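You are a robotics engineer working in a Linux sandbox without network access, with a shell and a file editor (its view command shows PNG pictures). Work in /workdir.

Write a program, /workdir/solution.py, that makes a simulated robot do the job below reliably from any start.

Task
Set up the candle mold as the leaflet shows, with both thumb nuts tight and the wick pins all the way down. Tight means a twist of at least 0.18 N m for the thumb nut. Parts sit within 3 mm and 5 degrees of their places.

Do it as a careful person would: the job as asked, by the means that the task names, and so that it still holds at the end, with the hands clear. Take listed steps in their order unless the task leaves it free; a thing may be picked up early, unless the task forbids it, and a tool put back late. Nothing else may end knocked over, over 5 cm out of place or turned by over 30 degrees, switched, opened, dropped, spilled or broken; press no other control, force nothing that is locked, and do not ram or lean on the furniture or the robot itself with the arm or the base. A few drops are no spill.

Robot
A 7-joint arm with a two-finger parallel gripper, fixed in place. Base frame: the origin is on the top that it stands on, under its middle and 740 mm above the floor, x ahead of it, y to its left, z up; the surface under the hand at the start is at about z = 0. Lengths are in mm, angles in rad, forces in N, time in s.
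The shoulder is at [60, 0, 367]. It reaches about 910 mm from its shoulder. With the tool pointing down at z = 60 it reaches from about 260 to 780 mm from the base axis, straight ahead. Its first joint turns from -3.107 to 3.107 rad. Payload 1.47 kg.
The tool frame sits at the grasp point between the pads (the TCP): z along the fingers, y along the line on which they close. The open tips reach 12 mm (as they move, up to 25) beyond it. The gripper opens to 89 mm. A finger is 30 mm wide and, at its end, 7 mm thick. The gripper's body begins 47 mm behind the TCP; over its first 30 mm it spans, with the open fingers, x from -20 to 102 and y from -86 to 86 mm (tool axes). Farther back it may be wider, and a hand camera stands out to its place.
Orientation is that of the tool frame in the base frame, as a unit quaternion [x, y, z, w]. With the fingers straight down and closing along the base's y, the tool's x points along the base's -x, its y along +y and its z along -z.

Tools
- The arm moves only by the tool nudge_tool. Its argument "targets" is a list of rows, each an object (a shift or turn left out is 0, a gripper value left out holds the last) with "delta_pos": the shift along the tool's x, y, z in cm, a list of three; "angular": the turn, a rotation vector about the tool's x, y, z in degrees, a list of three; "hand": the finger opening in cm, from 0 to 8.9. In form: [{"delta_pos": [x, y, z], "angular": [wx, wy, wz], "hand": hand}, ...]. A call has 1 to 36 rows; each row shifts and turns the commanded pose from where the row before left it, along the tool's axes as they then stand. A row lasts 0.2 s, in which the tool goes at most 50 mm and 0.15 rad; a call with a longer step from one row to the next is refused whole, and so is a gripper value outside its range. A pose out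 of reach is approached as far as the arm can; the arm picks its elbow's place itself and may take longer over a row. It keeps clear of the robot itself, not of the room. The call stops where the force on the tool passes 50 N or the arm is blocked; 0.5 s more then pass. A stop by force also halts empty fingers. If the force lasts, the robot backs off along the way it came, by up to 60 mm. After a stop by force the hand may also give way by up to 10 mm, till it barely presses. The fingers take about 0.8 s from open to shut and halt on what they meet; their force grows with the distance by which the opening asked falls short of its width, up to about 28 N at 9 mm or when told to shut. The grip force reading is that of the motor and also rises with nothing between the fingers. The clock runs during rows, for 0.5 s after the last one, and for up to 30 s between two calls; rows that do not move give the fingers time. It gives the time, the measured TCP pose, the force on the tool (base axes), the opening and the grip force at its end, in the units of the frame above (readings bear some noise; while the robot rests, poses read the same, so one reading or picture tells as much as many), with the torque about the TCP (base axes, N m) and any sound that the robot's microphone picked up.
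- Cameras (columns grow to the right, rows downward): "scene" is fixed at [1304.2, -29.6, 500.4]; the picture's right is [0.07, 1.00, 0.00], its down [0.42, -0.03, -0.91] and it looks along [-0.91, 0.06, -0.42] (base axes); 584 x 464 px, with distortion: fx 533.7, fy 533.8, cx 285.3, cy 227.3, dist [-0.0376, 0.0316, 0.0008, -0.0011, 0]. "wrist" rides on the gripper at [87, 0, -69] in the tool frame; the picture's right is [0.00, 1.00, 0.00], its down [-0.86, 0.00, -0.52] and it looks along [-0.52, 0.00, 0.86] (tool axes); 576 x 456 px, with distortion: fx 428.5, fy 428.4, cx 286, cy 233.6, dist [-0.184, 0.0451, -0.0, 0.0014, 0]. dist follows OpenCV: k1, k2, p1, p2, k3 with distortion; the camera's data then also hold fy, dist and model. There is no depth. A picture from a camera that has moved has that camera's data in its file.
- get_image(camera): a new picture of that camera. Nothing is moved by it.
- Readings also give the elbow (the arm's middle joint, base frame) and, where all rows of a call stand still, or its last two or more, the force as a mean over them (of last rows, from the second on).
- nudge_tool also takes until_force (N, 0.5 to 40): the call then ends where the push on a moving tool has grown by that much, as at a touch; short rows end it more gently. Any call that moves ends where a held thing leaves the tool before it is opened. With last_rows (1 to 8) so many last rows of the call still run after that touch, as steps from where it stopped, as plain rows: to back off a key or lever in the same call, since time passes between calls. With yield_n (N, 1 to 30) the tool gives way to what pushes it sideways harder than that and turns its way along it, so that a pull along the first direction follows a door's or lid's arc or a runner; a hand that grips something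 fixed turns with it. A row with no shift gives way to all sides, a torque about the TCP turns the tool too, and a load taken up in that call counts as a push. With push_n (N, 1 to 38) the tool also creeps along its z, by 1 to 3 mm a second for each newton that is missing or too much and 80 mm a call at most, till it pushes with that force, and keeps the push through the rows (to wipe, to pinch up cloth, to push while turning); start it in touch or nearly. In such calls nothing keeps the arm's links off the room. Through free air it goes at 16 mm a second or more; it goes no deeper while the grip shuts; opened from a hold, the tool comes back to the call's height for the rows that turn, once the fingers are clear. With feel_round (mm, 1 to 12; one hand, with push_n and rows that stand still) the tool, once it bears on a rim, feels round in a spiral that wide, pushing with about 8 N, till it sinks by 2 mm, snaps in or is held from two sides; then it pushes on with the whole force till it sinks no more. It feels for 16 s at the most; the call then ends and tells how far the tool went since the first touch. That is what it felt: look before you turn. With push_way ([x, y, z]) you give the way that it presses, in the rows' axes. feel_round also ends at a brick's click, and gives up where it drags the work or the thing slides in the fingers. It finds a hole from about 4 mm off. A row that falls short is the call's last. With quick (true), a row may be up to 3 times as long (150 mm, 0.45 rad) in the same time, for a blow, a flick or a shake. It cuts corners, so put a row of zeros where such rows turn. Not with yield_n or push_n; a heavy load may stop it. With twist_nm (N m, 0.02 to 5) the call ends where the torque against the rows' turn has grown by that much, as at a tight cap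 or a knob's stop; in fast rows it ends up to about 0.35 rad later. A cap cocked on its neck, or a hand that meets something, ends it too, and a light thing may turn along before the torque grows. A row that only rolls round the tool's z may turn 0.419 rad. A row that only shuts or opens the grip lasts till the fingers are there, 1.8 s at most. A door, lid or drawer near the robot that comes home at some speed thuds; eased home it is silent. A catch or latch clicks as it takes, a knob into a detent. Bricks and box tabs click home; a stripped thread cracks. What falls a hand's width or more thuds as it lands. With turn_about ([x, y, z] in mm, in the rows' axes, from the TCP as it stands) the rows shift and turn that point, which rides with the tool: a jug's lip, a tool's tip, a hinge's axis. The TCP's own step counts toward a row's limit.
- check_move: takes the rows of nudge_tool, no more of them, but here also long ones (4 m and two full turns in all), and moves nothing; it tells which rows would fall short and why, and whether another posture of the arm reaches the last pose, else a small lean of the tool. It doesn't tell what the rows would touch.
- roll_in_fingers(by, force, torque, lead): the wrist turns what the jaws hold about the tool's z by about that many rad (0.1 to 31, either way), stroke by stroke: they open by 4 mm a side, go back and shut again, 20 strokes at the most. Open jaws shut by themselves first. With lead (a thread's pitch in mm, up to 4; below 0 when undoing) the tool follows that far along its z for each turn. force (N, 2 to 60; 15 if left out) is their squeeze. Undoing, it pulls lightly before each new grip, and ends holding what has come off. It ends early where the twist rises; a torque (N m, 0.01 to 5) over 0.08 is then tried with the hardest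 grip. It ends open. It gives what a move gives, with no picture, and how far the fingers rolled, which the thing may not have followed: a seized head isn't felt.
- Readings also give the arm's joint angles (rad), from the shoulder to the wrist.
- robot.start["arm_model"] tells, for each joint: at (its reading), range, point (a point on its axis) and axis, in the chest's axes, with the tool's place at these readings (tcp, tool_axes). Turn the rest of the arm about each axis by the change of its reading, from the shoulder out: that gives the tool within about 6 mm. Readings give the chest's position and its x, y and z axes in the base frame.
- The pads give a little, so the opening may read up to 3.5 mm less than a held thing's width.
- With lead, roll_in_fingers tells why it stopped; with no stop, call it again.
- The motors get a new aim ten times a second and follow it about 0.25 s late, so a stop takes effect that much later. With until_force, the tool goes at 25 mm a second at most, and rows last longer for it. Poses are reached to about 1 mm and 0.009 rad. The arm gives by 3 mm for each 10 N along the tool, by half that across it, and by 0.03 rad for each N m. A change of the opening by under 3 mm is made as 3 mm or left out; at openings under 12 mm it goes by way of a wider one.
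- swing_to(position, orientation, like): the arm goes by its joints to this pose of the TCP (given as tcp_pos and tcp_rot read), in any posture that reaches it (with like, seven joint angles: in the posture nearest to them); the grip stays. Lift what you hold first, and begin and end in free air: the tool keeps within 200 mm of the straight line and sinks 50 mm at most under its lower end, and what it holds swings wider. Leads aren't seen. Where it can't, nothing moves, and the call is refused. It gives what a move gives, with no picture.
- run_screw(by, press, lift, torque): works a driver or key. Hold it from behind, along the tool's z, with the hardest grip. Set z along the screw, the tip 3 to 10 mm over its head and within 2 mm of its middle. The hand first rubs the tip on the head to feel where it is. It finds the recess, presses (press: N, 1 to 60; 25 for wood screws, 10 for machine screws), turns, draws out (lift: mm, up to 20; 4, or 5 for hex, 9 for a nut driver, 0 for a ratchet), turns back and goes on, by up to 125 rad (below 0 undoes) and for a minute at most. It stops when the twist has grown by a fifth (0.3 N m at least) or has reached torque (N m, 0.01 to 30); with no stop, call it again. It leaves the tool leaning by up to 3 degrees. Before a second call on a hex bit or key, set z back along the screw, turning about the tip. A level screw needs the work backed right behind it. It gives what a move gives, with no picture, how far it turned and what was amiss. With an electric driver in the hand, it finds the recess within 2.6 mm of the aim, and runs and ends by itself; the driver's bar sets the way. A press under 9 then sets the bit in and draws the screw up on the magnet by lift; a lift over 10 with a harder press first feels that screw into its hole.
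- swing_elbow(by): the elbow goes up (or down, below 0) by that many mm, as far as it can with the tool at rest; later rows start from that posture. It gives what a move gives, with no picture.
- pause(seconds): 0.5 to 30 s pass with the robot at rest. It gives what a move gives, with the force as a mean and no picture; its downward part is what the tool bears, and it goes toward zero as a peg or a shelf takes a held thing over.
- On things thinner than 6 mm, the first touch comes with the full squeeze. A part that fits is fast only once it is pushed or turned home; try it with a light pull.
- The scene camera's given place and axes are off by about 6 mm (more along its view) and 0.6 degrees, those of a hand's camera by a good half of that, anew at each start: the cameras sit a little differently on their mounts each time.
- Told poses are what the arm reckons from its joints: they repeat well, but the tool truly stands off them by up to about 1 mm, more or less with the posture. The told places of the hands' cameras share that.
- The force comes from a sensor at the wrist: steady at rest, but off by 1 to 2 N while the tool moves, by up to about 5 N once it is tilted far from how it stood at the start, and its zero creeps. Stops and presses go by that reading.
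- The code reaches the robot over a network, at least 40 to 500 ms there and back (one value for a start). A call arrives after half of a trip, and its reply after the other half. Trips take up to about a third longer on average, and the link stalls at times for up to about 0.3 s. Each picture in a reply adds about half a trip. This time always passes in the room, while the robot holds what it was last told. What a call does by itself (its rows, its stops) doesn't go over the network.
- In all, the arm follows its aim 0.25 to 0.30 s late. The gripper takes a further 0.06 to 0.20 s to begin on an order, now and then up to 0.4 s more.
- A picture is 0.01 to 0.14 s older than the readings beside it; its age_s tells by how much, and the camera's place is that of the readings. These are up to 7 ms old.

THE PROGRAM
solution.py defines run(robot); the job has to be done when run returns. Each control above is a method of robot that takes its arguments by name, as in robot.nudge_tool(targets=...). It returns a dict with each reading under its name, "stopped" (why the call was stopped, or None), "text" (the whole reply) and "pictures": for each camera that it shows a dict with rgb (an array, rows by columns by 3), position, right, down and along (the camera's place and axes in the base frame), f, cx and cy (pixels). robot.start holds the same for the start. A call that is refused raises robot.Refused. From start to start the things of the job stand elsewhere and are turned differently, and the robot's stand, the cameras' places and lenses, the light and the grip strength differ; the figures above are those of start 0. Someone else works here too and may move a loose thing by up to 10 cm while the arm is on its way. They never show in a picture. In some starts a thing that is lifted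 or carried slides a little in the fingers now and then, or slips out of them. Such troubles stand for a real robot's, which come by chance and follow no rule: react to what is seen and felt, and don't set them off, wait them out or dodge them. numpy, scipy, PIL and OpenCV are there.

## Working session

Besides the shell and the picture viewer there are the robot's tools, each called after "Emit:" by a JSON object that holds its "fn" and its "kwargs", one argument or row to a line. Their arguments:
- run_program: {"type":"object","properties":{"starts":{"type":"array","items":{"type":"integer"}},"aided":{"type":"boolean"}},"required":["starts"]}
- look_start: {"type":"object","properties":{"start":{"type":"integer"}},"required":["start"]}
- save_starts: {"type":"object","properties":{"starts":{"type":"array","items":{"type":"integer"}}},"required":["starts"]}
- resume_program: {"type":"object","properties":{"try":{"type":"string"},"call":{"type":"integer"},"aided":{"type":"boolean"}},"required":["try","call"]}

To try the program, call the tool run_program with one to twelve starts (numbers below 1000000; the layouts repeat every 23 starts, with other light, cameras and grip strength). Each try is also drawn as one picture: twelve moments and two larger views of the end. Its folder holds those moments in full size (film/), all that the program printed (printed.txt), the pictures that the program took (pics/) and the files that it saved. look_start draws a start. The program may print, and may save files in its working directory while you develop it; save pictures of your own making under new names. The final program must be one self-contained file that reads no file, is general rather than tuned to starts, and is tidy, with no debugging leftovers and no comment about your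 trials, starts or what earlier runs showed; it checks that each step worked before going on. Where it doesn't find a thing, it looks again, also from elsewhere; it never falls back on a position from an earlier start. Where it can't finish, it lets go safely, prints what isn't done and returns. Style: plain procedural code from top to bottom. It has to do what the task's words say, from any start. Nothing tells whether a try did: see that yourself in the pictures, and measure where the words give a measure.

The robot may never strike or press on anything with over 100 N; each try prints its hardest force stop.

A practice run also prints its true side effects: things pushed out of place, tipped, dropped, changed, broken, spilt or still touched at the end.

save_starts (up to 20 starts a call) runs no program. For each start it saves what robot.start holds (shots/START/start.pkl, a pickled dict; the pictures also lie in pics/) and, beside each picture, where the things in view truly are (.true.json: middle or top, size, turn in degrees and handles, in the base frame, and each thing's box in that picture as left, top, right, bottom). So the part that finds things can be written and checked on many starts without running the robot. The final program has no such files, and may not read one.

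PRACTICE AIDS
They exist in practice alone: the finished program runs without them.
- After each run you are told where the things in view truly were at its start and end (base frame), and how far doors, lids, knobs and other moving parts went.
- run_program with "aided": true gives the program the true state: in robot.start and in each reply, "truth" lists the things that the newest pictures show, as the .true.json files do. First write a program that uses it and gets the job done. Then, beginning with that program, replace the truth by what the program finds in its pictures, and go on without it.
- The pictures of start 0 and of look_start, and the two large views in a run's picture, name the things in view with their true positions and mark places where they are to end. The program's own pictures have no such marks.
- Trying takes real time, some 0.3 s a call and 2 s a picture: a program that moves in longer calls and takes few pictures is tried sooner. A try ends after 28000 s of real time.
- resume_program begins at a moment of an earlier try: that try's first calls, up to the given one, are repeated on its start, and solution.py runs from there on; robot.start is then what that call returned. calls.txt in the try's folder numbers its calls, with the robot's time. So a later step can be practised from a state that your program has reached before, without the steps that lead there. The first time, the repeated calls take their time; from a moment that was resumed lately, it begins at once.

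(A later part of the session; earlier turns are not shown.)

```bash
cd /workdir; cat src/e_steps.py
```

```text
# ---------------------------------------------------------------- taking and putting down

def carrying_height(job):
    """The height of the TCP at which the held part passes over everything on the bench."""
    return CLEAR_HEIGHT + max(25, HEIGHT[job["held"]["kind"]] + np.linalg.inv(job["in hand"])[2, 3])


def tool_for(job, goal):
    return goal @ np.linalg.inv(job["in hand"])


def held_above(job, goal):
    return (job["tool"] @ job["in hand"])[2, 3] - goal[2, 3]


def holding(job):
    return 0.7 * job["width"] - 1.5 < job["opening"] < job["width"] + 2.5


def in_bridge(part):
    return part["kind"] == "pin" and part["pose"][2, 3] > BRIDGE_TOP + PIN_HEAD


def hover_over(job, part, grip):
    """Brings the open hand over the part, and tells whether things there stand as they were last seen."""
    planned = part["pose"]
    before = [(other, other["pose"]) for other in job["parts"] if other["pose"] is not None]
    job["barred"].append(planned @ grip)
    travel(job, lifted_clear(part["kind"], planned) @ grip, opening=89)
    if not reachable(job, planned @ grip):
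        return False
    job["barred"].pop()
    if not upright(planned) or in_bridge(part):
        return True
    if part["name"] not in update_parts(job, [photograph(job)], planned[:2, 3], 150):
        if part["name"] not in update_parts(job, [look_at(job, planned[:3, 3], 400)], planned[:2, 3], 200):
            part["pose"] = None
            return False
        travel(job, lifted_clear(part["kind"], planned) @ grip)
    trace("  seen", between(planned, part["pose"])[:3, 3], turn_of(between(planned, part["pose"])))
    return (all(apart(other["pose"], pose) < 6 for other, pose in before)
            and np.linalg.norm(turn_of(between(planned, part["pose"]))) < 0.1)


def find_flats(job, part, grip):
    """Grips a nut anew till the pads lie on two of its eight flats: on its corners it rolls when it is turned."""
    first, points = part["pose"], obstacles(job, part)
    off = np.pi / 8 - np.arccos(min(1.0, job["opening"] / (2 * HALF["nut"] - 0.1)))
    for turn in (off, -off):
        pose = first @ level(0, 0, 0, turn)
        if job["opening"] > NUT_ON_FLATS and awkwardness("nut", pose, grip, points) < np.inf:
            trace("  regrip", job["opening"], turn)
            set_opening(job, NUT_OPENING)
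            move(job, [pose @ grip], rest=1)
            set_opening(job, 0)
            part["pose"] = pose


def seen_in_fingers(job, part):
    """The pose of a part that was gripped from above. Little shows of a pin's head between the pads."""
    kind = part["kind"]
    pose, fitting, _ = fit_standing(photograph(job), kind, part["pose"], GRIPPED, (12, 6, 3, 2))
    trace("  gripped", job["opening"], "moved", between(part["pose"], pose)[:3, 3], "fit", fitting)
    if fitting < (0.3 if kind == "pin" else 0.5):
        raise RuntimeError(f"the {part['name']} does not sit well in the fingers")
    return pose


def close_on(job, part, grip):
    """Goes down round the part as it was last seen, grips it, notes how it sits in the fingers and lifts it."""
    kind, pose = part["kind"], part["pose"]
    grasp, job["width"] = pose @ grip, width_in(kind, grip)
    if not upright(pose):
        part["pose"] = None
    move(job, [lifted_clear(kind, pose) @ grip], opening=job["width"] + PLAY[kind])
    if feel_way(job, grasp[2, 3] - job["aim"][2, 3], 5) and job["tool"][2, 3] > grasp[2, 3] + 2:
        job["barred"].append(grasp)
        raise RuntimeError(f"the hand met something on its way to the {part['name']}")
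    move(job, [no_lower(grasp, job["aim"][2, 3] + bool(job["reply"]["stopped"]))], rest=1)
    set_opening(job, 0)
    if not holding(job):
        raise RuntimeError(f"the fingers did not close on the {part['name']}")
    if upright(pose):
        if kind == "nut" and grasp[2, 2] < -0.999:
            find_flats(job, part, grip)
        job["in hand"] = between(job["tool"], seen_in_fingers(job, part))
    else:
        job["in hand"] = between(raised(grasp, job["tool"][2, 3] - grasp[2, 3]), pose)
        trace("  gripped fallen", job["opening"], job["tool"][:3, 3] - grasp[:3, 3], job["reply"]["joint angles"])
    job["held"] = part
    move(job, [raised(job["aim"], 45 if kind == "pin" else 20)], 8)
    move(job, [no_lower(job["aim"], carrying_height(job))])


def drag_out(job, part):
    """Draws a part that can't be gripped where it is into the open, pressing lightly on it with the finger tips."""
    plan, part["pose"] = plan_drag(job, part), None
    if plan is None:
        raise RuntimeError(f"there is no room to get at the {part['name']}")
    touch, way = plan
    job["barred"].append(touch)
    travel(job, no_lower(touch, CLEAR_HEIGHT + 30), opening=0)
    touched = feel_way(job, touch[2, 3] + 10 - job["aim"][2, 3], 4) or feel_way(job, -15, 3, 1.0)
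    trace("  drag touch", job["tool"][2, 3] - touch[2, 3], job["reply"]["stopped"])
    if touched and job["tool"][2, 3] < touch[2, 3] + 8:
        rows = [{}] * 4 + rows_along(job["aim"], [frame(way) @ job["aim"]], 3)
        note(job, job["robot"].nudge_tool(targets=rows, push_n=4))
        job["aim"] = job["tool"]
        trace("  dragged", job["tool"][:3, 3] - touch[:3, 3], job["reply"]["stopped"], job["reply"]["ft_force"])
    move(job, [no_lower(job["aim"], CLEAR_HEIGHT + 30)], 15)


def held_from_above(job):
    return job["in hand"][2, 2] < -0.8


def pick_up(job, part, goal):
    """Lifts the part in a grip that suits the goal and returns the goal, turned to suit the grip.

    A part that can't be gripped that way as it stands or lies is first put down in a better way.
    Without a goal that is all that is done. A pin that lay is let go a little short of its goal.
    """
    kind = part["kind"]
    for _ in range(10):
        if job["reply"]["time_s"] > PATIENCE:
            break
        if part["pose"] is not None and lying(part["pose"]):
            look_closely(job, part, middle_of(kind, part["pose"]))
        if part["pose"] is None:
            survey(job, [part])
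        if part["pose"] is None:
            raise RuntimeError(f"the {part['name']} was not found")
        goals = [] if goal is None else [raised(goal, 30 * lying(part["pose"]))]
        plan = goals and plan_grip(job, part, goals, grips_for(part, True))
        direct = bool(plan)
        for places in [] if plan else resting_poses(job, part):
            plan = plan or plan_grip(job, part, places, grips_for(part, False))
        if not plan:
            drag_out(job, part)
            continue
        part["pose"], grip, target = plan
        if not hover_over(job, part, grip):
            continue
        close_on(job, part, grip)
        if direct and (kind != "nut" or held_from_above(job) and job["opening"] <= NUT_ON_FLATS):
            return target
        put_down(job)
        if goal is None:
            return None
    raise RuntimeError(f"the {part['name']} could not be picked up")


def check_hold(job):
    """Makes sure that the part is still held, and notes it if it has slid in the fingers."""
    kind = job["held"]["kind"]
    if not holding(job):
        raise RuntimeError(f"the {job['held']['name']} slipped out of the fingers")
    if not held_from_above(job):
        return
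    view, expected = photograph(job), job["tool"] @ job["in hand"]
    unmoved = fit_part([view], kind, expected, GRIPPED / 10, (3, 2))[1]
    trace("  in hand", unmoved)
    if unmoved < 0.65:
        pose, fitting, _ = max((fit_part([view], kind, raised(expected, -drop), SLID, (12, 6, 3, 2))
                                for drop in np.arange(-3, GRIP_DEPTH[kind], 3)), key=lambda fit: fit[1])
        trace("  slid?", between(expected, pose)[:3, 3], turn_of(between(expected, pose)) * 1000, fitting)
        if fitting > max(0.5, unmoved + 0.15):
            job["in hand"] = between(job["tool"], pose)


def release(job):
    """Opens the fingers and takes the hand up."""
    part, job["held"] = job["held"], None
    part["pose"] = job["tool"] @ job["in hand"]
    set_opening(job, job["width"] + PLAY[part["kind"]])
    move(job, [raised(job["aim"], GRIP_DEPTH[part["kind"]])], 10)
    move(job, [no_lower(job["aim"], CLEAR_HEIGHT + 30)], rest=4)


def put_down(job):
    """Sets the held part on the bench where there is room, upright if the grip allows it."""
    part, grip = job["held"], np.linalg.inv(job["in hand"])
    points = obstacles(job, part)
    ways = [easiest(job, part, places, grip, points) for places in resting_poses(job, part)]
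    place = next((place for cost, place in ways if cost < np.inf), None)
    if place is None:
        raise RuntimeError(f"there is no room to put the {part['name']} down")
    job["barred"].append(place @ grip)
    travel(job, raised(place @ grip, 110), carrying_height(job))
    check_hold(job)
    move(job, [raised(tool_for(job, place), 110)])
    feel_way(job, -98, 4) or feel_way(job, -18, 4, 1.0)
    check_hold(job)
    trace("  put down", held_above(job, place), "tilt", tilt_of(job["tool"]), "roll", wrist_roll(job["tool"]), "at", place[:3, 3], place[:3, 2], job["reply"]["joint angles"])
    job["barred"].pop()
    as_planned = held_above(job, place) < 14
    release(job)
    either_end = part["kind"] in TUBES and place[2, 2] < -0.8
    part["pose"] = None if not as_planned else turned_over(part["kind"], place) if either_end else place


def recover(job):
    """Gets the hand clear and empty after something has gone wrong."""
    part = job["held"]
    if part is not None and not holding(job):
        job["held"], part["pose"] = None, None
    if job["held"] is None:
        set_opening(job, min(job["opening"] + 12, 89))
        move(job, [no_lower(job["aim"], CLEAR_HEIGHT + 30)], 15)
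    else:
        move(job, [no_lower(job["aim"], carrying_height(job))], 15)
        if part["kind"] == "pin" and part["pose"] is not None:
            thread_pin(job, part["pose"], BRIDGE_TOP if in_bridge(part) else BLOCK_TOP)
            release(job)
        else:
            put_down(job)


def let_go(job):
    """Lowers what is still held till it rests on something, and opens the fingers."""
    part = job["held"]
    if part is not None:
        feel_way(job, finger_reach(0) + 4 - job["aim"][2, 3], 4)
        release(job)
        part["pose"] = None


# ---------------------------------------------------------------- tubes and bridge

def confirm(part, goal, view):
    """Tells whether the view shows the part at its goal, and notes that."""
    pose, fitting, shown = fit_part([view], part["kind"], goal, CLOSE_BY, (6, 3, 2))
    trace("  confirm", part["name"], between(goal, pose)[:3, 3], np.degrees(heading(between(goal, pose))), "fit", fitting, shown)
    part["placed"] = bool(fitting > MIN_FIT[part["kind"]] - 0.1 and shown > 0.4
                          and np.linalg.norm(pose[:3, 3] - goal[:3, 3]) < 3)
    if part["placed"]:
        part["pose"] = raised(turned_like(part["kind"], pose, goal), goal[2, 3] - pose[2, 3])
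    return part["placed"]


def fit_over(job, goal, entry, points, tolerance, force):
    """Lowers the held part onto its seat. It first meets the mold at entry above the goal;
    the points, in its own frame, are those that have to find their way."""
    travel(job, raised(tool_for(job, goal), entry + 20), carrying_height(job))
    check_hold(job)
    for x, y in SEARCH:
        above = raised(tool_for(job, goal @ level(2.5 * tolerance * x, 2.5 * tolerance * y, 0)), entry + 5)
        settle(job, above, carry(job["in hand"], points), tolerance)
        feel_way(job, -10, 5, 1.0) or feel_way(job, -entry, force, 2.0)
        check_hold(job)
        trace("  seat", x, y, held_above(job, goal), job["reply"]["ft_force"])
        if held_above(job, goal) < 2.5:
            return
        move(job, [raised(job["aim"], entry + 5 - held_above(job, goal))], 4)
    raise RuntimeError(f"the {job['held']['name']} did not go onto its place")


def tube_place(job, kind):
    return job["mold"] @ level(TUBES[kind], 0, PLATE[2] + HEIGHT[kind])


def make_room(job, bridge):
    """Lays the bridge aside if the tubes, once they stand, would leave no room to grip it."""
    parts = [dict(part, pose=tube_place(job, part["kind"])) if part["kind"] in TUBES else part for part in job["parts"]]
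    if bridge["pose"] is not None and not plan_grip(dict(job, parts=parts), bridge,
                                                    [job["mold"] @ level(0, 0, BRIDGE_TOP)], grips_for(bridge, True)):
        pick_up(job, bridge, None)


def seat(job, part, goal, entry, points, tolerance, force):
    if part["pose"] is None and confirm(part, goal, look_at(job, goal[:3, 3], 260)):
        return
    goal = pick_up(job, part, goal)
    fit_over(job, goal, entry, points, tolerance, force)
    release(job)
    if not confirm(part, goal, photograph(job)):
        part["pose"] = None
        raise RuntimeError(f"the {part['name']} does not sit in its place")


def seat_tube(job, part):
    kind = part["kind"]
    seat(job, part, tube_place(job, kind), PLUG_TOP - PLATE[2], [(0, 0, -HEIGHT[kind])], 0.6, 8)


def check_tubes(job, tubes):
    """Looks at all tubes together, and stands one on its plug again if it is no longer there."""
    view = look_at(job, tube_place(job, "square tube")[:3, 3], 300)
    for tube in tubes:
        if not confirm(tube, tube_place(job, tube["kind"]), view):
            tube["pose"] = None
    for tube in tubes:
        if not tube["placed"]:
            seat_tube(job, tube)


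def seat_bridge(job, part):
    seat(job, part, job["mold"] @ level(0, 0, BRIDGE_TOP), STUD_TOP - BRIDGE_TOP + HEIGHT["bridge"],
         [(x, 0, -HEIGHT["bridge"]) for x in STUDS], 0.45, 12)


# ---------------------------------------------------------------- thumb nuts

def catch_thread(job, goal):
    """Sets the held nut on its stud and turns it, till a light pull no longer lifts it off."""
    entry = STUD_TOP - BRIDGE_TOP
    goal = goal @ level(0, 0, 0, wrist_roll(tool_for(job, goal)) + FIRST_TURN / 2)
    height = carrying_height(job)
    for x, y in SEARCH[:7]:
        travel(job, raised(tool_for(job, goal), entry + 14), height)
        check_hold(job)
        if job["opening"] > NUT_ON_FLATS + 0.3 or job["in hand"][2, 2] > -0.9985:
            raise RuntimeError(f"the {job['held']['name']} sits askew in the fingers")
        centre, height = job["in hand"][:3, 3] * (1, 1, 0), 0
        settle(job, raised(tool_for(job, goal @ level(2 * x, 2 * y, 0)), entry + 2.5), [centre], 0.6)
        feel_way(job, -8, 3, 0.8)
        rows = [{}] * 4 + [{"angular": [0, 0, np.degrees(FIRST_TURN / 10)]}] * 10 + [{}]
        note(job, job["robot"].nudge_tool(targets=rows, turn_about=centre.tolist(), push_n=4))
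        job["aim"] = job["tool"]
        trace("  nut turned", between(goal, job["tool"] @ job["in hand"])[:3, 3], job["reply"]["ft_force"], job["reply"]["stopped"])
        pulled = feel_way(job, 14, 11, 1.0)
        trace("  nut pulled", pulled, held_above(job, goal), job["reply"]["ft_force"])
        if pulled and holding(job) and held_above(job, goal) < entry:
            return
    raise RuntimeError(f"the {job['held']['name']} did not catch the thread")


def nut_on_stud(part, pose, view):
    """Tells whether the view shows the nut on its stud, and notes how high it stands."""
    found, fitting, _ = fit_part([view], "nut", pose, ON_STUD, (16, 8, 4, 2))
    trace("  nut at", between(pose, found)[:2, 3], found[2, 3] - BRIDGE_TOP - HEIGHT["nut"], fitting)
    part["placed"] = bool(fitting > 0.65 and apart(found, pose) < 4.5)
    part["pose"] = raised(pose, found[2, 3] - pose[2, 3]) if part["placed"] else None
    return part["placed"]


def start_nut(job, part, x):
    goal = job["mold"] @ level(x, 0, BRIDGE_TOP + HEIGHT["nut"])
    started, part["to go"] = raised(goal, NUT_TRAVEL), NUT_RUN
    if part["pose"] is None and nut_on_stud(part, started, look_at(job, goal[:3, 3], 220)):
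        return
    catch_thread(job, raised(pick_up(job, part, started), -NUT_TRAVEL))
    started[:2, 3] = (job["tool"] @ job["in hand"])[:2, 3]
    release(job)
    if not nut_on_stud(part, started, photograph(job)):
        raise RuntimeError(f"the {part['name']} does not sit on its stud")


def roll_nut(job, part, by):
    """Turns the nut between the fingers by so much at most; returns the twist that ended it, or 0.

    The open hand then turns back, since with the last joint at its limit the elbow would stray towards the mast.
    """
    reply = note(job, job["robot"].roll_in_fingers(by=float(min(by, 31)), torque=TWIST, lead=PITCH))
    job["aim"] = job["tool"]
    part["to go"] -= reply["fingers rolled"]
    trace("  rolled", reply["fingers rolled"], reply["strokes"], reply["stopped"], job["tool"][:3, 3], reply["time_s"], reply["joint angles"])
    set_opening(job, NUT_OPENING)
    move(job, [job["aim"] @ level(0, 0, 0, -max(0, reply["joint angles"][6]))], rest=1)
    if not reply["stopped"]:
        return 0.0
    slipping = re.search(r"at about ([0-9.]+) N m", reply["stopped"])
    if not slipping and "twist" not in reply["stopped"]:
        raise RuntimeError(f"the {part['name']} could not be turned: {reply['stopped']}")
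    return float(slipping[1]) if slipping else TWIST


def turn_nut(job, part, by):
    """Turns a nut on its stud by so much at most, looks at it, and tells whether it is down and tight."""
    pose, before = part["pose"], part["to go"]
    grasp = hand_pose(pose[:3, 3] + (0, 0, 13.5), bearing(pose[:3, 3]) + np.pi / 2)
    travel(job, raised(grasp, 22), opening=NUT_OPENING)
    if feel_way(job, -22, 5):
        raise RuntimeError(f"the hand met something on its way to the {part['name']}")
    twist = roll_nut(job, part, by)
    move(job, [raised(job["aim"], 22)], 8, rest=3)
    expected = no_lower(raised(pose, (part["to go"] - before) * PITCH / (2 * np.pi)), BRIDGE_TOP + HEIGHT["nut"])
    if not nut_on_stud(part, expected, photograph(job)):
        part["pose"] = expected
        raise RuntimeError(f"the {part['name']} does not sit on its stud")
    return twist > TIGHT and part["pose"][2, 3] < BRIDGE_TOP + HEIGHT["nut"] + 1.8


def tighten_nuts(job, first, second):
    """Tightens the nuts by turns, till each has held the twist again after the other one was turned.

    A nut that bears down alone levers the bridge's other end up, so both are brought close to it first.
    The pads can slip round a tight nut, so only in the first rounds does their turning count as the nut's.
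    """
    for part, short in [(first, 6.0)] * 3 + [(second, 2.5)] * 3:
        if part["to go"] > short + 1:
            turn_nut(job, part, part["to go"] - short)
    tight = 0
    for count, part in enumerate((first, second) * 5):
        before = part["to go"]
        if not turn_nut(job, part, 6 * np.pi):
            tight = 0
        elif count < 4 and before - part["to go"] > 1.5:
            tight = 1
        else:
            tight += 1
        if tight == 3:
            return
    raise RuntimeError("the nuts do not come tight on the bridge")


# ---------------------------------------------------------------- wick pins

def thread_pin(job, goal, face):
    """Feels with the held pin's tip for the hole in a face at that height, and lets the pin down to the goal.

    A pin may lean between the pads, so the search runs mostly along them.
    """
    entry = face + HEIGHT["pin"] - goal[2, 3]
    travel(job, raised(tool_for(job, goal), entry + 20), carrying_height(job))
    for x, y in PIN_SEARCH:
        check_hold(job)
        tool = tool_for(job, goal @ level(x, y, 0))
        move(job, [raised(tool, job["aim"][2, 3] - tool[2, 3])], 8, rest=2)
        touched = feel_way(job, entry - 9 - held_above(job, goal), 3, 1.5)
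        trace("  peck", x, y, touched, held_above(job, goal) - entry)
        if not touched:
            feel_towards(job, raised(tool_for(job, goal), -3), 8, 3.0)
            trace("  down", held_above(job, goal), job["reply"]["ft_force"])
            return
        move(job, [raised(job["aim"], 7)], 7)
    raise RuntimeError(f"the {job['held']['name']} did not find its hole")


def press_home(job, goal):
    """Presses on a pin's head with the finger tips and returns how far above the goal it stops."""
    home = hand_pose(goal[:3, 3] + (0, 0, finger_reach(0)), bearing(goal[:3, 3]))
    travel(job, raised(home, max(job["aim"][2, 3] - home[2, 3], 45)), opening=0)
    feel_way(job, home[2, 3] + 6 - job["aim"][2, 3], 6)
    feel_way(job, home[2, 3] - 6 - job["aim"][2, 3], 6, 1.0)
    height = job["tool"][2, 3] - home[2, 3]
    move(job, [raised(job["aim"], 30)], 15)
    trace("  pressed", height)
    return height


def seat_pin(job, part, bridge, x):
    goal = bridge["pose"] @ level(x, 0, PIN_HEAD)
    if part["pose"] is None:
        confirm(part, goal, look_at(job, goal[:3, 3], 220))
    if not part["placed"]:
        thread_pin(job, pick_up(job, part, goal), BRIDGE_TOP)
        release(job)
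        confirm(part, goal, photograph(job))
    height = press_home(job, goal)
    part["placed"] = bool(abs(height) < 2.5)
    part["pose"] = goal if part["placed"] else raised(goal, height) if height > 0 else None
    if not part["placed"]:
        raise RuntimeError(f"the {part['name']} is not all the way down")
```

```bash
cd /workdir; cat src/b_vision.py
```

```text
# ---------------------------------------------------------------- pictures

def balanced(rgb):
    """The picture with its colour cast and brightness evened out against the bench."""
    image = rgb.astype(np.float32)
    pixels = image[::4, ::4].reshape(-1, 3) + 1
    warmth = np.log(pixels[:, :2] / pixels[:, 1:])
    wooden = pixels[(warmth[:, 0] > 0.08) & (warmth[:, 0] < 0.48) & (warmth[:, 1] > 0.24)
                    & (warmth[:, 1] < 0.75) & (pixels[:, 0] > 70)]
    if len(wooden) < 300:
        return image
    lighter = wooden[wooden[:, 1] >= np.percentile(wooden[:, 1], 30)]
    return image * (BENCH_COLOUR / np.median(lighter, axis=0)).astype(np.float32)


def make_view(picture):
    pose = frame(picture["position"])
    axes = np.array([picture["right"], picture["down"], picture["along"]], float).T
    pose[:3, :3] = Rotation.from_matrix(axes).as_matrix()
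    return {"image": balanced(picture["rgb"]), "told": pose, "pose": pose, "fingers": None,
            "focal": np.array([picture["f"], picture.get("fy", picture["f"])]),
            "middle": np.array([picture["cx"], picture["cy"]]),
            "lens": np.array(picture.get("dist", np.zeros(5)), float)}


def project(view, points):
    """Pixels of base-frame points; what lies far outside the view lands off the picture."""
    local = (points - view["pose"][:3, 3]) @ view["pose"][:3, :3]
    depth = np.maximum(local[..., 2], 1.0)
    x, y = local[..., 0] / depth, local[..., 1] / depth
    k1, k2, p1, p2, k3 = view["lens"]
    square = np.minimum(x * x + y * y, 1.7)
    gain = 1 + square * (k1 + square * (k2 + square * k3))
    bent = np.stack([x * gain + 2 * p1 * x * y * (square < 1.7) + p2 * (square + 2 * np.minimum(x * x, 1.7)),
                     y * gain + 2 * p2 * x * y * (square < 1.7) + p1 * (square + 2 * np.minimum(y * y, 1.7))], -1)
    return bent * view["focal"] + view["middle"]


def sample(view, pixels, border=cv2.BORDER_REPLICATE):
    pixels = np.clip(pixels, -1000, 5000).astype(np.float32)
    return cv2.remap(view["image"], pixels[..., 0], pixels[..., 1], cv2.INTER_LINEAR,
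                     borderMode=border, borderValue=tuple(BENCH_COLOUR))


def visible(view, points):
    """Which points are inside the picture and not behind a finger."""
    pixels = project(view, points)
    size = np.array(view["image"].shape[1::-1])
    seen = ((pixels > 4) & (pixels < size - 5)).all(axis=1)
    if view["fingers"] is not None:
        to_tool = np.linalg.inv(view["tool"])
        eye = carry(to_tool, view["pose"][:3, 3])
        rays = carry(to_tool, points) - eye + 1e-9
        cuts = (view["fingers"][:, :, None] - eye) / rays
        enter, leave = cuts.min(axis=1).max(axis=2), cuts.max(axis=1).min(axis=2)
        seen &= ~((enter < leave) & (enter < 1)).any(axis=0)
    return seen


def plan_view(view, centre, reach, z, step):
    """The picture laid onto the level plane at z, and each cell's place on that plane."""
    ticks = np.arange(-reach, reach + step / 2, step)
    x, y = np.meshgrid(centre[0] + ticks, centre[1] + ticks)
    cells = np.stack([x, y, np.full_like(x, z)], -1)
    return sample(view, project(view, cells), cv2.BORDER_CONSTANT), cells


def log_ratio(image, first, second):
    return np.log((image[..., first] + 6) / (image[..., second] + 6))


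def ramp(values, low, high):
    return np.clip((values - low) / (high - low), 0, 1).astype(np.float32)


def stencil(outlines, yaw, step, filled=True):
    """A kernel that takes the mean over these outlines, turned by yaw."""
    turned = [carry(level(0, 0, 0, yaw), outline)[:, :2] / step for outline in outlines]
    half = int(max(np.linalg.norm(outline, axis=1).max() for outline in turned)) + 2
    kernel = np.zeros((2 * half + 1, 2 * half + 1), np.uint8)
    corners = [np.round((outline + half) * 16).astype(np.int32) for outline in turned]
    if filled:
        cv2.fillPoly(kernel, corners, 255, cv2.LINE_AA, 4)
    else:
        cv2.polylines(kernel, corners, True, 255, 1, cv2.LINE_AA, 4)
    return kernel.astype(np.float32) / kernel.sum()


def mean_over(feature, outlines, yaw, step, filled=True):
    return cv2.filter2D(feature, -1, stencil(outlines, yaw, step, filled))


def peaks(scores, yaws, cells, floor, count, spacing):
    """Level poses at the highest peaks of score maps, which are one for each yaw."""
    scores = np.array(scores)
    best = scores.max(axis=0)
    rows, columns = np.nonzero((best == maximum_filter(best, spacing)) & (best > floor))
    order = np.argsort(-best[rows, columns])[:count]
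    return [level(*cells[row, column], yaws[scores[:, row, column].argmax()])
            for row, column in zip(rows[order], columns[order])]


# ---------------------------------------------------------------- fitting outlines

def silhouette(corners, eye):
    """The corners of a convex body that form its outline as seen from the eye."""
    ahead = corners.mean(axis=0) - eye
    axes = np.linalg.svd(ahead[None])[2]
    local = (corners - eye) @ axes.T
    flat = (1000 * local[:, 1:] / local[:, :1]).astype(np.float32)
    return corners[cv2.convexHull(flat, returnPoints=False).ravel()]


def closed(corners, colour):
    """An outline: the starts and ends of its stretches, a point inside, its colour."""
    return corners, np.roll(corners, -1, axis=0), corners.mean(axis=0), colour


def plate_outline(eye):
    """The edges of the plate's top that face away from the eye."""
    starts, ends, inside, colour = closed(rectangle(*PLATE), BLUE)
    middles = (starts + ends) / 2
    far = ((middles - inside) * (eye - middles)).sum(axis=1) < 0
    return starts[far], ends[far], inside, colour


def prism_outline(sides, half, high, low, eye):
    """The edges of a prism or cylinder between two heights that show from its side."""
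    top, bottom = ring(sides, half, high), ring(sides, half, low)
    middles = (top + np.roll(top, -1, axis=0)) / 2
    facing = ((eye - middles) * middles)[:, :2].sum(axis=1) > 0
    long = facing | np.roll(facing, 1) if sides else facing ^ np.roll(facing, 1)
    upper, lower = facing | (eye[2] > high), facing | (eye[2] < low)
    return (np.vstack([top[long], top[upper], bottom[lower]]),
            np.vstack([bottom[long], np.roll(top, -1, axis=0)[upper], np.roll(bottom, -1, axis=0)[lower]]),
            np.array([0, 0, (high + low) / 2]), ANY_COLOUR)


def nut_outlines(eye, on_its_side):
    """A nut is a disc with a hub under it; the disc hides the hub from above."""
    below, low = eye[2] < -NUT_DISC, -HEIGHT["nut"]
    outlines = [closed(ring(0, 3.0, low if below else 0, 0, 20), HOLE)]
    for radius, top, bottom in [(HALF["nut"], 0, -NUT_DISC), (NUT_HUB_RADIUS, -NUT_DISC, low)][:1 + below]:
        outlines.append(prism_outline(0, radius, top, bottom, eye) if on_its_side
                        else closed(ring(0, radius, bottom if below else top), ANY_COLOUR))
    return outlines


def outlines_of(kind, eye, on_its_side):
    """What shows of a part, in its own frame."""
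    if kind == "mold":
        outlines = [plate_outline(eye)]
        for tube, x in TUBES.items():
            half = HALF[tube] - 3.0
            corners = np.vstack([ring(SIDES[tube], half, PLATE[2], x),
                                 ring(SIDES[tube], half, PLUG_TOP - 3.6, x),
                                 ring(SIDES[tube], half - 1.9, PLUG_TOP, x)])
            outlines.append(closed(silhouette(corners, eye), RED))
        return outlines
    half = HALF[kind]
    if kind in TUBES and on_its_side:
        return [prism_outline(SIDES[kind], half, 0, -HEIGHT[kind], eye)]
    if kind in TUBES:
        return [closed(ring(SIDES[kind], half - TUBE_WALL, 0), HOLLOW),
                closed(ring(SIDES[kind], half, 0), GREY)]
    if kind == "bridge":
        return [closed(rectangle(BRIDGE_HALF_LENGTH, half, 0), ANY_COLOUR)] + [
            closed(ring(0, radius, 0, x, 16), HOLE) for x, radius in BRIDGE_HOLES.items()]
    if kind == "nut":
        return nut_outlines(eye, on_its_side)
    rings = [ring(0, radius, z) for radius, z in PIN_PROFILE]
    head = silhouette(np.vstack(rings), eye)
    if np.linalg.norm(eye) < 150:
        return [closed(head, ANY_COLOUR), closed(rings[0], ANY_COLOUR)]
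    if on_its_side:
        shaft = np.vstack([ring(0, PIN_SHAFT_GLINT, z, steps=6) for z in (-PIN_HEAD - 2, 4 - HEIGHT[kind])])
        return [closed(head, YELLOW), closed(silhouette(shaft, eye), GREY)]
    return [closed(head, YELLOW)]


def find_edges(view, kind, pose, reach):
    """Looks across the part's expected outline for the real one, up to reach pixels away.

    Returns the outline's visible points, their normals and found pixels in the picture,
    whether an edge was found at each, and the share of the outline that is visible.
    """
    eye = carry(np.linalg.inv(pose), view["pose"][:3, 3])
    spacing = 3 * np.linalg.norm(eye) / view["focal"][0]
    offsets = np.arange(-reach - 1.5, reach + 1.6, 0.25)
    parts, total = [], 0
    for starts, ends, inside, colour in outlines_of(kind, eye, lying(pose)):
        counts = np.maximum(1, np.linalg.norm(ends - starts, axis=1) // spacing).astype(int)
        along = np.repeat(ends - starts, counts, axis=0)
        shares = np.concatenate([(np.arange(count) + 0.5) / count for count in counts] + [[]])
        points = np.repeat(starts, counts, axis=0) + along * shares[:, None]
        total += len(points)
        seen = visible(view, carry(pose, points))
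        if not seen.any():
            continue
        points, along = points[seen], along[seen]
        pixels = project(view, carry(pose, points))
        tangents = project(view, carry(pose, points + 1e-3 * along)) - pixels
        tangents /= np.linalg.norm(tangents, axis=1, keepdims=True) + 1e-12
        outward = project(view, carry(pose, points + 1e-3 * (points - inside))) - pixels
        normals = tangents[:, ::-1] * [1, -1]
        normals *= np.sign((normals * outward).sum(axis=1, keepdims=True))
        lines = pixels[:, None] + offsets[:, None] * normals[:, None]
        profiles = sum(sample(view, lines + side * tangents[:, None]) for side in (-0.8, 0, 0.8)) / 3
        slopes = -4 * gaussian_filter1d(profiles, 2.5, axis=1, order=1, mode="nearest")
        if colour is ANY_COLOUR or kind in TUBES and reach * spacing < 3:
            fall = np.linalg.norm(slopes, axis=2) / 1.5
        else:
            fall = slopes @ np.array(colour)
        crests = (fall[:, 1:-1] >= fall[:, :-2]) & (fall[:, 1:-1] > fall[:, 2:]) & (abs(offsets[1:-1]) <= reach)
        at = (fall[:, 1:-1] * crests).argmax(axis=1) + 1
        before, top, after = (fall[np.arange(len(at)), at + shift] for shift in (-1, 0, 1))
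        shift = offsets[at] + 0.125 * np.clip((after - before) / (2 * top - before - after + 1e-6), -1, 1)
        found = (top > 3.5) & (abs(offsets[at]) <= reach)
        parts.append((points, normals, pixels + shift[:, None] * normals, found))
    if not parts:
        return np.zeros((0, 3)), np.zeros((0, 2)), np.zeros((0, 2)), np.zeros(0, bool), 0.0
    points, normals, pixels, found = (np.concatenate(column) for column in zip(*parts))
    return points, normals, pixels, found, len(points) / total


def misfit(view, pose, edges):
    points, normals, pixels = edges[:3]
    return ((project(view, carry(pose, points)) - pixels) * normals).sum(axis=1)


def softened(residuals, scale):
    """Residuals whose squares grow only slowly beyond the scale, so that strays count little."""
    return np.sign(residuals) * np.sqrt(np.log1p((residuals / scale) ** 2))


def fit_part(views, kind, guess, slack, reaches):
    """The pose at which the part's outline lies on the edges in the views.

    Also returns the share of the visible outline that fits, and the share that is visible.
    """
    def posed(scaled):
        return guess @ frame(*np.split(scaled * slack, 2))

    scaled = np.zeros(6)
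    for reach in reaches:
        edges = [find_edges(view, kind, posed(scaled), reach) for view in views]
        found, shown = np.concatenate([edge[3] for edge in edges]), np.mean([edge[4] for edge in edges])
        if found.sum() < 12:
            return guess, 0.0, shown

        def errors(scaled):
            return np.concatenate([misfit(view, posed(scaled), edge) for view, edge in zip(views, edges)])

        scaled = least_squares(lambda trial: np.r_[softened(errors(trial)[found], reach / 3), trial],
                               scaled, method="lm", xtol=1e-4, ftol=1e-4).x
    return posed(scaled), np.mean(found & (abs(errors(scaled)) < 0.9)), shown


def fit_standing(view, kind, guess, slack, reaches):
    """Fits a part that stands; a nut may stand on its head."""
    guesses = [guess, turned_over(kind, guess)] if kind == "nut" else [guess]
    return max((fit_part([view], kind, guess, slack, reaches) for guess in guesses), key=lambda fit: fit[1])


# ---------------------------------------------------------------- finding things

def guess_mold(view, centre, reach):
    """Where three red plugs stand in a row on a blue plate."""
    step = 3.0
    plan, cells = plan_view(view, centre, reach, 23.0, step)
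    red = ramp(log_ratio(plan, 0, 1), 0.5, 0.75)
    blue = ramp(log_ratio(plan, 2, 0), -0.25, 0.0)
    plugs = [ring(0, 19, 0, x) for x in TUBES.values()]
    plate = [rectangle(135, 33, 0)]
    yaws = np.radians(np.arange(0, 180, 4))
    scores = [(mean_over(red, plugs, yaw, step) - mean_over(red, plate, yaw, step, False))
              * mean_over(blue, plate, yaw, step, False) for yaw in yaws]
    return [raised(pose, -23.0) for pose in peaks(scores, yaws, cells, 0.15, 1, 25)]


def guess_tubes(view, kind, centre, reach, top):
    """Where a thin grey rim of this shape shows."""
    step = 1.25
    plan, cells = plan_view(view, centre, reach, top, step)
    shape = cv2.getStructuringElement(cv2.MORPH_ELLIPSE, (7, 7))
    rims = ramp(cv2.morphologyEx(plan @ np.float32(GREY), cv2.MORPH_TOPHAT, shape), 4, 25)
    dark = ramp(plan[..., 2], 130, 70)
    sides, half = SIDES[kind], HALF[kind]
    yaws = np.radians(np.arange(0, 360 / sides, 5)) if sides else [0.0]
    inside = mean_over(dark, [ring(0, 15, 0)], 0, step)
    scores = [inside * mean_over(rims, [ring(sides, half - TUBE_WALL / 2, 0)], yaw, step, False)
              for yaw in yaws]
    return peaks(scores, yaws, cells, 0.25, 3, 25)


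def guess_bridge(view, centre, reach, top):
    """Where dark dots on brown wood are spaced like the bridge's holes."""
    step = 1.0
    plan, cells = plan_view(view, centre, reach + BRIDGE_HALF_LENGTH, top, step)
    around = np.dstack([mean_over(plan[..., channel], [ring(0, 7, 0)], 0, step, False) for channel in range(3)])
    closing = cv2.morphologyEx(plan[..., 0], cv2.MORPH_CLOSE, np.ones((11, 11), np.uint8))
    darkness = 1 - cv2.GaussianBlur(plan[..., 0], (0, 0), 0.9) / (np.minimum(around[..., 0], closing) + 5)
    brown = (abs(log_ratio(around, 0, 1) - 0.34) < 0.18) & (abs(log_ratio(around, 1, 2) - 0.25) < 0.22)
    dots = np.array([pose[:2, 3] for pose in peaks([darkness * brown], [0.0], cells, 0.33, 40, 11)])
    holes = np.array(list(BRIDGE_HOLES))
    guesses = []
    for first, second in itertools.combinations(dots, 2):
        length = np.linalg.norm(second - first)
        along = (second - first) / length
        for one, other in itertools.combinations(holes, 2):
            if abs(length - (other - one)) < 2 + 0.015 * length:
                middle = (first + second) / 2 - along * (one + other) / 2
                gaps = np.linalg.norm((middle + holes[:, None] * along)[:, None] - dots, axis=2).min(axis=1)
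                if (gaps < 3).sum() >= 3:
                    guesses.append((np.minimum(gaps, 5).sum(), *middle, np.arctan2(along[1], along[0])))
    return [level(x, y, top, yaw) for _, x, y, yaw in sorted(guesses)[:1]]


def yellowness(image):
    return ramp(log_ratio(image, 1, 2), 0.62, 0.85) * ramp(log_ratio(image, 0, 1), 0.75, 0.6)


def guess_nuts(view, centre, reach, top):
    """Where a dark dot shows in a disc that is yellow or glares."""
    step = 1.0
    plan, cells = plan_view(view, centre, reach, top, step)
    face = [ring(0, 6.5, 0), ring(0, 9.5, 0)]
    brass = np.maximum(yellowness(plan), ramp(plan[..., 1], 170, 200))
    middle = mean_over(plan[..., 1], [ring(0, 1.5, 0)], 0, step)
    darkness = 1 - middle / (mean_over(plan[..., 1], face, 0, step, False) + 1)
    return peaks([mean_over(brass, face, 0, step, False) ** 2 * darkness], [0.0], cells, 0.08, 10, 15)


def guess_pins(view, centre, reach, top):
    """Where a yellow spot as large as a pin's head shows."""
    step, depth = 1.25, PIN_HEAD / 2
    plan, cells = plan_view(view, centre, reach, top - depth, step)
    score = cv2.GaussianBlur(mean_over(yellowness(plan), [ring(0, HALF["pin"] + 2, 0)], 0, step), (0, 0), 2)
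    return [raised(pose, depth) for pose in peaks([score], [0.0], cells, 0.3, 8, 11)]


def find_standing(view, kind, centre, reach, floor):
    """The parts of a kind that stand at the floor's height within reach of the centre, as (quality, kind, pose).

    All are told as upright; which end of a nut is up shows for certain only between the fingers.
    """
    top = PIN_TOP_IN_BLOCK if kind == "pin" else floor + HEIGHT[kind]
    if kind in TUBES:
        guesses = guess_tubes(view, kind, centre, reach, top)
    else:
        guesses = {"bridge": guess_bridge, "nut": guess_nuts, "pin": guess_pins}[kind](view, centre, reach, top)
    found = []
    for guess in guesses:
        scale = view["focal"][0] / np.linalg.norm(guess[:3, 3] - view["pose"][:3, 3])
        widest = max(2.5, (2 if kind in TUBES else 4) * scale)
        pose, fitting, shown = fit_standing(view, kind, guess, STANDING, (widest, (widest + 2) / 2, 2))
        if fitting > MIN_FIT[kind] and shown > 0.5:
            found.append((fitting ** 3 * shown * min(scale, 2) ** 0.5, kind,
                          pose if upright(pose) else turned_over(kind, pose)))
    return found


def greyness(image):
    blue = log_ratio(image, 2, 0)
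    return ramp(blue, -0.45, -0.25) * ramp(blue, 0.2, 0.1) * ramp(image[..., 1], 55, 75)


def along_shaft(views, head):
    """The pose of a lying pin with its head here and its shaft where a thin grey line leads away."""
    poses = [laid("pin", head, yaw, pitch) for yaw in np.radians(np.arange(0, 360, 2))
             for pitch in np.arange(-0.5, 0.8, 0.07)[::3 - len(views)] if 90 * np.sin(pitch) < head[2] + 3]
    lines = np.array([(0, y, z) for y in (0, -4, 4) for z in range(-30, -94, -4)], float)
    points = np.array([carry(pose, lines) for pose in poses])
    score = 0
    for view in views:
        middle, left, right = np.split(log_ratio(sample(view, project(view, points)), 2, 0), 3, axis=1)
        score = score + np.clip(np.minimum(abs(middle - left), abs(middle - right)), 0, 0.2).mean(axis=1)
    return poses[np.argmax(score)]


def find_lying(views, kind, centre, reach, lifts, count):
    """The ways in which a part may lie near the centre, lifted off the bench by so much, as (quality, pose)."""
    length, width, above = PATCH[kind]
    step, yaws, found = width / 6, np.radians(np.arange(0, 180, 6)), []
    reaches = (18, 12, 7, 4, 2) if kind in TUBES else (7, 5, 3, 2)
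    for lift in lifts:
        plans = [plan_view(view, centre, reach, HALF[kind] + lift + above, step) for view in views]
        patch = sum((greyness if kind in TUBES else yellowness)(plan) for plan, _ in plans) / len(plans)
        scores = [mean_over(patch, [rectangle(length - step, width - step, 0)], yaw, step)
                  - mean_over(patch, [rectangle(length + 2 * step, width + 2 * step, 0)], yaw, step, False)
                  for yaw in yaws]
        for peak in peaks(scores, yaws, plans[0][1], 0.25, count, 15):
            middle = peak[:3, 3] - (0, 0, above)
            guesses = [along_shaft(views, middle)] if kind == "pin" else [
                laid(kind, middle, heading(peak) + turn, pitch) for pitch in ((-0.25, 0, 0.25) if lift else (0,))
                for turn in (np.arange(0, 6, np.pi / 6) if kind == "nut" else (0,))]
            for guess in guesses:
                for way in rolled(kind, guess):
                    pose, fitting, shown = fit_part(views, kind, way, LYING, reaches)
                    found.append((fitting * min(1, shown / 0.6), turned_like(kind, pose, guess)))
    return sorted(found, key=lambda way: -way[0])


def find_leaflet(views, mold):
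    """The leaflet's pose, with x along its foot and z out of its face, and how far it may reach to either side.

    The foot is the edge of the largest white patch that faces the mold.
    """
    white = False
    for view in views:
        plan, cells = plan_view(view, mold[:2, 3], 600, 0.0, 4.0)
        white = white | (log_ratio(plan, 2, 0) > -0.25) & (plan[..., 1] > 110) & (plan[..., 1] < 245)
    white &= (abs(carry(np.linalg.inv(mold), cells)[..., :2]) > (180, 70)).any(axis=2)
    white = cv2.morphologyEx(white.astype(np.uint8), cv2.MORPH_OPEN, np.ones((5, 5), np.uint8))
    white = cv2.morphologyEx(white, cv2.MORPH_CLOSE, np.ones((7, 7), np.uint8))
    contours = cv2.findContours(white, cv2.RETR_EXTERNAL, cv2.CHAIN_APPROX_SIMPLE)[0]
    best, leaflet = 0.0, None
    for contour in contours:
        if cv2.contourArea(contour) < 1000:
            continue
        hull = cv2.approxPolyDP(cv2.convexHull(contour), 2.5, True)[:, 0]
        corners = cells[hull[:, 1], hull[:, 0]]
        for first, second in zip(corners, np.roll(corners, -1, axis=0)):
            facing = np.cross(first - mold[:3, 3], first - second)[2]
            score = facing / np.linalg.norm((first + second) / 2 - mold[:3, 3]) ** 2
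            if score > best:
                way, length = second - first, np.linalg.norm(second - first)
                pose = level(*(first + second) / 2, np.arctan2(way[1], way[0]))
                reach = length / 2 + max(0, LEAFLET_WIDTH - length) + 10
                best, leaflet = score, (pose @ frame(turn=(np.pi / 2 - LEAFLET_LEAN, 0, 0)), reach)
    return leaflet
```

```bash
cd /workdir; cat exp/e9.py; echo; tail -60 runs/042_start19/trace.txt; cat runs/042_start19/printed.txt
```

```text
_travel, _rng = travel, None
_CHANCE = {"round tube": 0.3, "square tube": 0.35, "hexagonal tube": 0.4, "bridge": 0.4, "nut": 0.5, "pin": 0.4}


def travel(job, goal, height=CLEAR_HEIGHT + 30, opening=None):
    global _rng
    part = job["held"]
    if _rng is None:
        _rng = np.random.default_rng(int(job["robot"].start["pictures"]["scene"]["f"] * 10))
    if part is not None and "tested" not in part and (abs(between(job["mold"], goal)[:2, 3]) < (140, 30)).all():
        part["tested"] = True
        if _rng.random() < _CHANCE[part["kind"]]:
            back = (job["aim"][:3, 3] - goal[:3, 3]) * (1, 1, 0)
            back *= _rng.choice((0, 0, 8, 20, 35)) / np.linalg.norm(back)
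            _travel(job, frame(back) @ no_lower(goal, height), height)
            set_opening(job, job["opening"] + 3.1)
            job["robot"].pause(seconds=2)
            set_opening(job, 0)
            reply = job["robot"].get_image(camera="scene")
            trace("## dropped", part["name"], np.linalg.norm(back), job["opening"], [carry(np.linalg.inv(job["mold"]), t["centre"]).round() for t in reply.get("truth", []) if t["name"].split()[-1] == part["kind"].split()[-1] and (part["kind"] not in TUBES or t["name"][:3] == part["kind"][:3])])
            raise RuntimeError("test drop")
    _travel(job, goal, height, opening)


def tighten_nuts(job, *_):
    pass


def persevere(job, step, *arguments):
    if _hopeless or step is step_back:
        return True
    for _ in range(4):
        if succeeds(job, step, *arguments):
            return True
        succeeds(job, recover) or succeeds(job, recover) or succeeds(job, let_go)
    part = arguments[0]
    trace("## FAILED", part["name"])
    print("FAILED", part["name"])
    succeeds(job, let_go)
    part["placed"], part["pose"] = True, level(2000, 2000, 100)
    if part["kind"] not in ("pin", "nut"):
        _hopeless.append(1)
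    return True


_hopeless = []


def print(*things, **named):
    import builtins
    if named or not str(things[0]).startswith("Trouble"):
        builtins.print(*things, **named)

[182]   seen [ 0.22 -0.11  0.  ] [ 0.  0. -0.]
[187]   gripped 25.00 moved [-0.22  0.86  0.24] fit 0.72
[195] ## dropped second nut 35.00 0.00 [array([256., -26.,   8.]), array([-125.,   -0.,  109.])]
[195] !! RuntimeError('test drop')
[200]   nut at [ 0.31 -1.06] 7.32 0.33
[213]   found second nut [706.88 267.76] 9.56
[213]   plan second nut 2.84 tilt 0.00 0.00 at [ 0.    0.   12.32] rolls 1.80 -0.01
[216]   check every row is in reach
[217]   seen [-0.02 -0.08 -0.  ] [-0. -0. -0.]
[221]   regrip 25.70 0.09
[225]   gripped 25.00 moved [ -0.53   0.16 -15.08] fit 0.77
[228] !! RuntimeError('a swing was stopped: the held thing left the tool; the commanded pose is now the measured one')
[232]   nut at [ 0.18 -0.66] 13.23 0.27
[245]   found second nut [637.39 180.97] 5.61
[245]   plan second nut 0.59 tilt 0.00 0.00 at [ 0.    0.   12.32] rolls -0.06 -0.01
[248]   check every row is in reach
[249]   seen [-0.09 -0.17  0.  ] [ 0. -0.  0.]
[254]   gripped 25.00 moved [ -0.23  -0.13 -14.67] fit 0.76
[256] !! RuntimeError('a move was stopped: stopped in row 4: the held thing left the tool; the commanded pose is now the measured one')
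[258] ## FAILED second nut
[258] == 8 t 404.70
[258] == 9 t 404.70
[258]   plan first pin 2.18 tilt 0.15 0.15 at [-2.09  0.    4.95] rolls -0.13 -0.04
[261]   check every row is in reach
[262]   seen [-0.25  0.94 -0.  ] [-0.  0.  0.]
[267]   gripped 16.00 moved [-0.24 -0.2  -0.  ] fit 0.86
[272]   in hand 0.87
[274]   peck 0.00 0 True -0.01
[276]   in hand 0.84
[278]   peck -2.50 0 True -0.01
[280]   in hand 0.85
[282]   peck 2.50 0 True -0.01
[284]   in hand 0.84
[286]   peck 0.00 2.20 False -8.61
[287]   down -1.01 [-3.1, -0.2, 4.3]
[291]   confirm first pin [ 0.9   1.47 -0.47] -8.52 fit 0.89 1.00
[296]   pressed -0.56
[296] == 10 t 464.60
[296]   plan second pin 2.61 tilt 0.30 0.30 at [-4.13  0.    6.31] rolls -0.04 -0.14
[299]   check every row is in reach
[300]   seen [-0.12 -0.25 -0.  ] [ 0.  0. -0.]
[305]   gripped 16.00 moved [-0.13  0.19 -0.05] fit 0.82
[310]   in hand 0.78
[312]   peck 0.00 0 True -0.45
[314]   in hand 0.82
[316]   peck -2.50 0 False -9.15
[317]   down -0.94 [-1.3, -0.4, 4.3]
[321]   confirm second pin [0.63 0.94 0.04] 3.20 fit 0.85 1.00
[326]   pressed -0.56
[326] == 11 t 517.60
[326]   plan third pin 2.68 tilt 0.54 0.54 at [-7.19  0.    7.15] rolls -0.10 -1.02
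[329]   check every row is in reach
[330]   seen [-0.21  0.44  0.  ] [ 0.  0. -0.]
[335]   gripped 16.00 moved [0.22 0.47 0.02] fit 0.86
[340]   in hand 0.84
[342]   peck 0.00 0 False -10.49
[343]   down -1.36 [-2.0, 1.2, 5.3]
[347]   confirm third pin [ 0.87 -0.1   0.26] -2.31 fit 0.92 1.00
[353]   pressed -0.86
[353] == 12 t 569.10
FAILED second nut
The mold is set up.
cpu 35 calls 353 pictures 74
```

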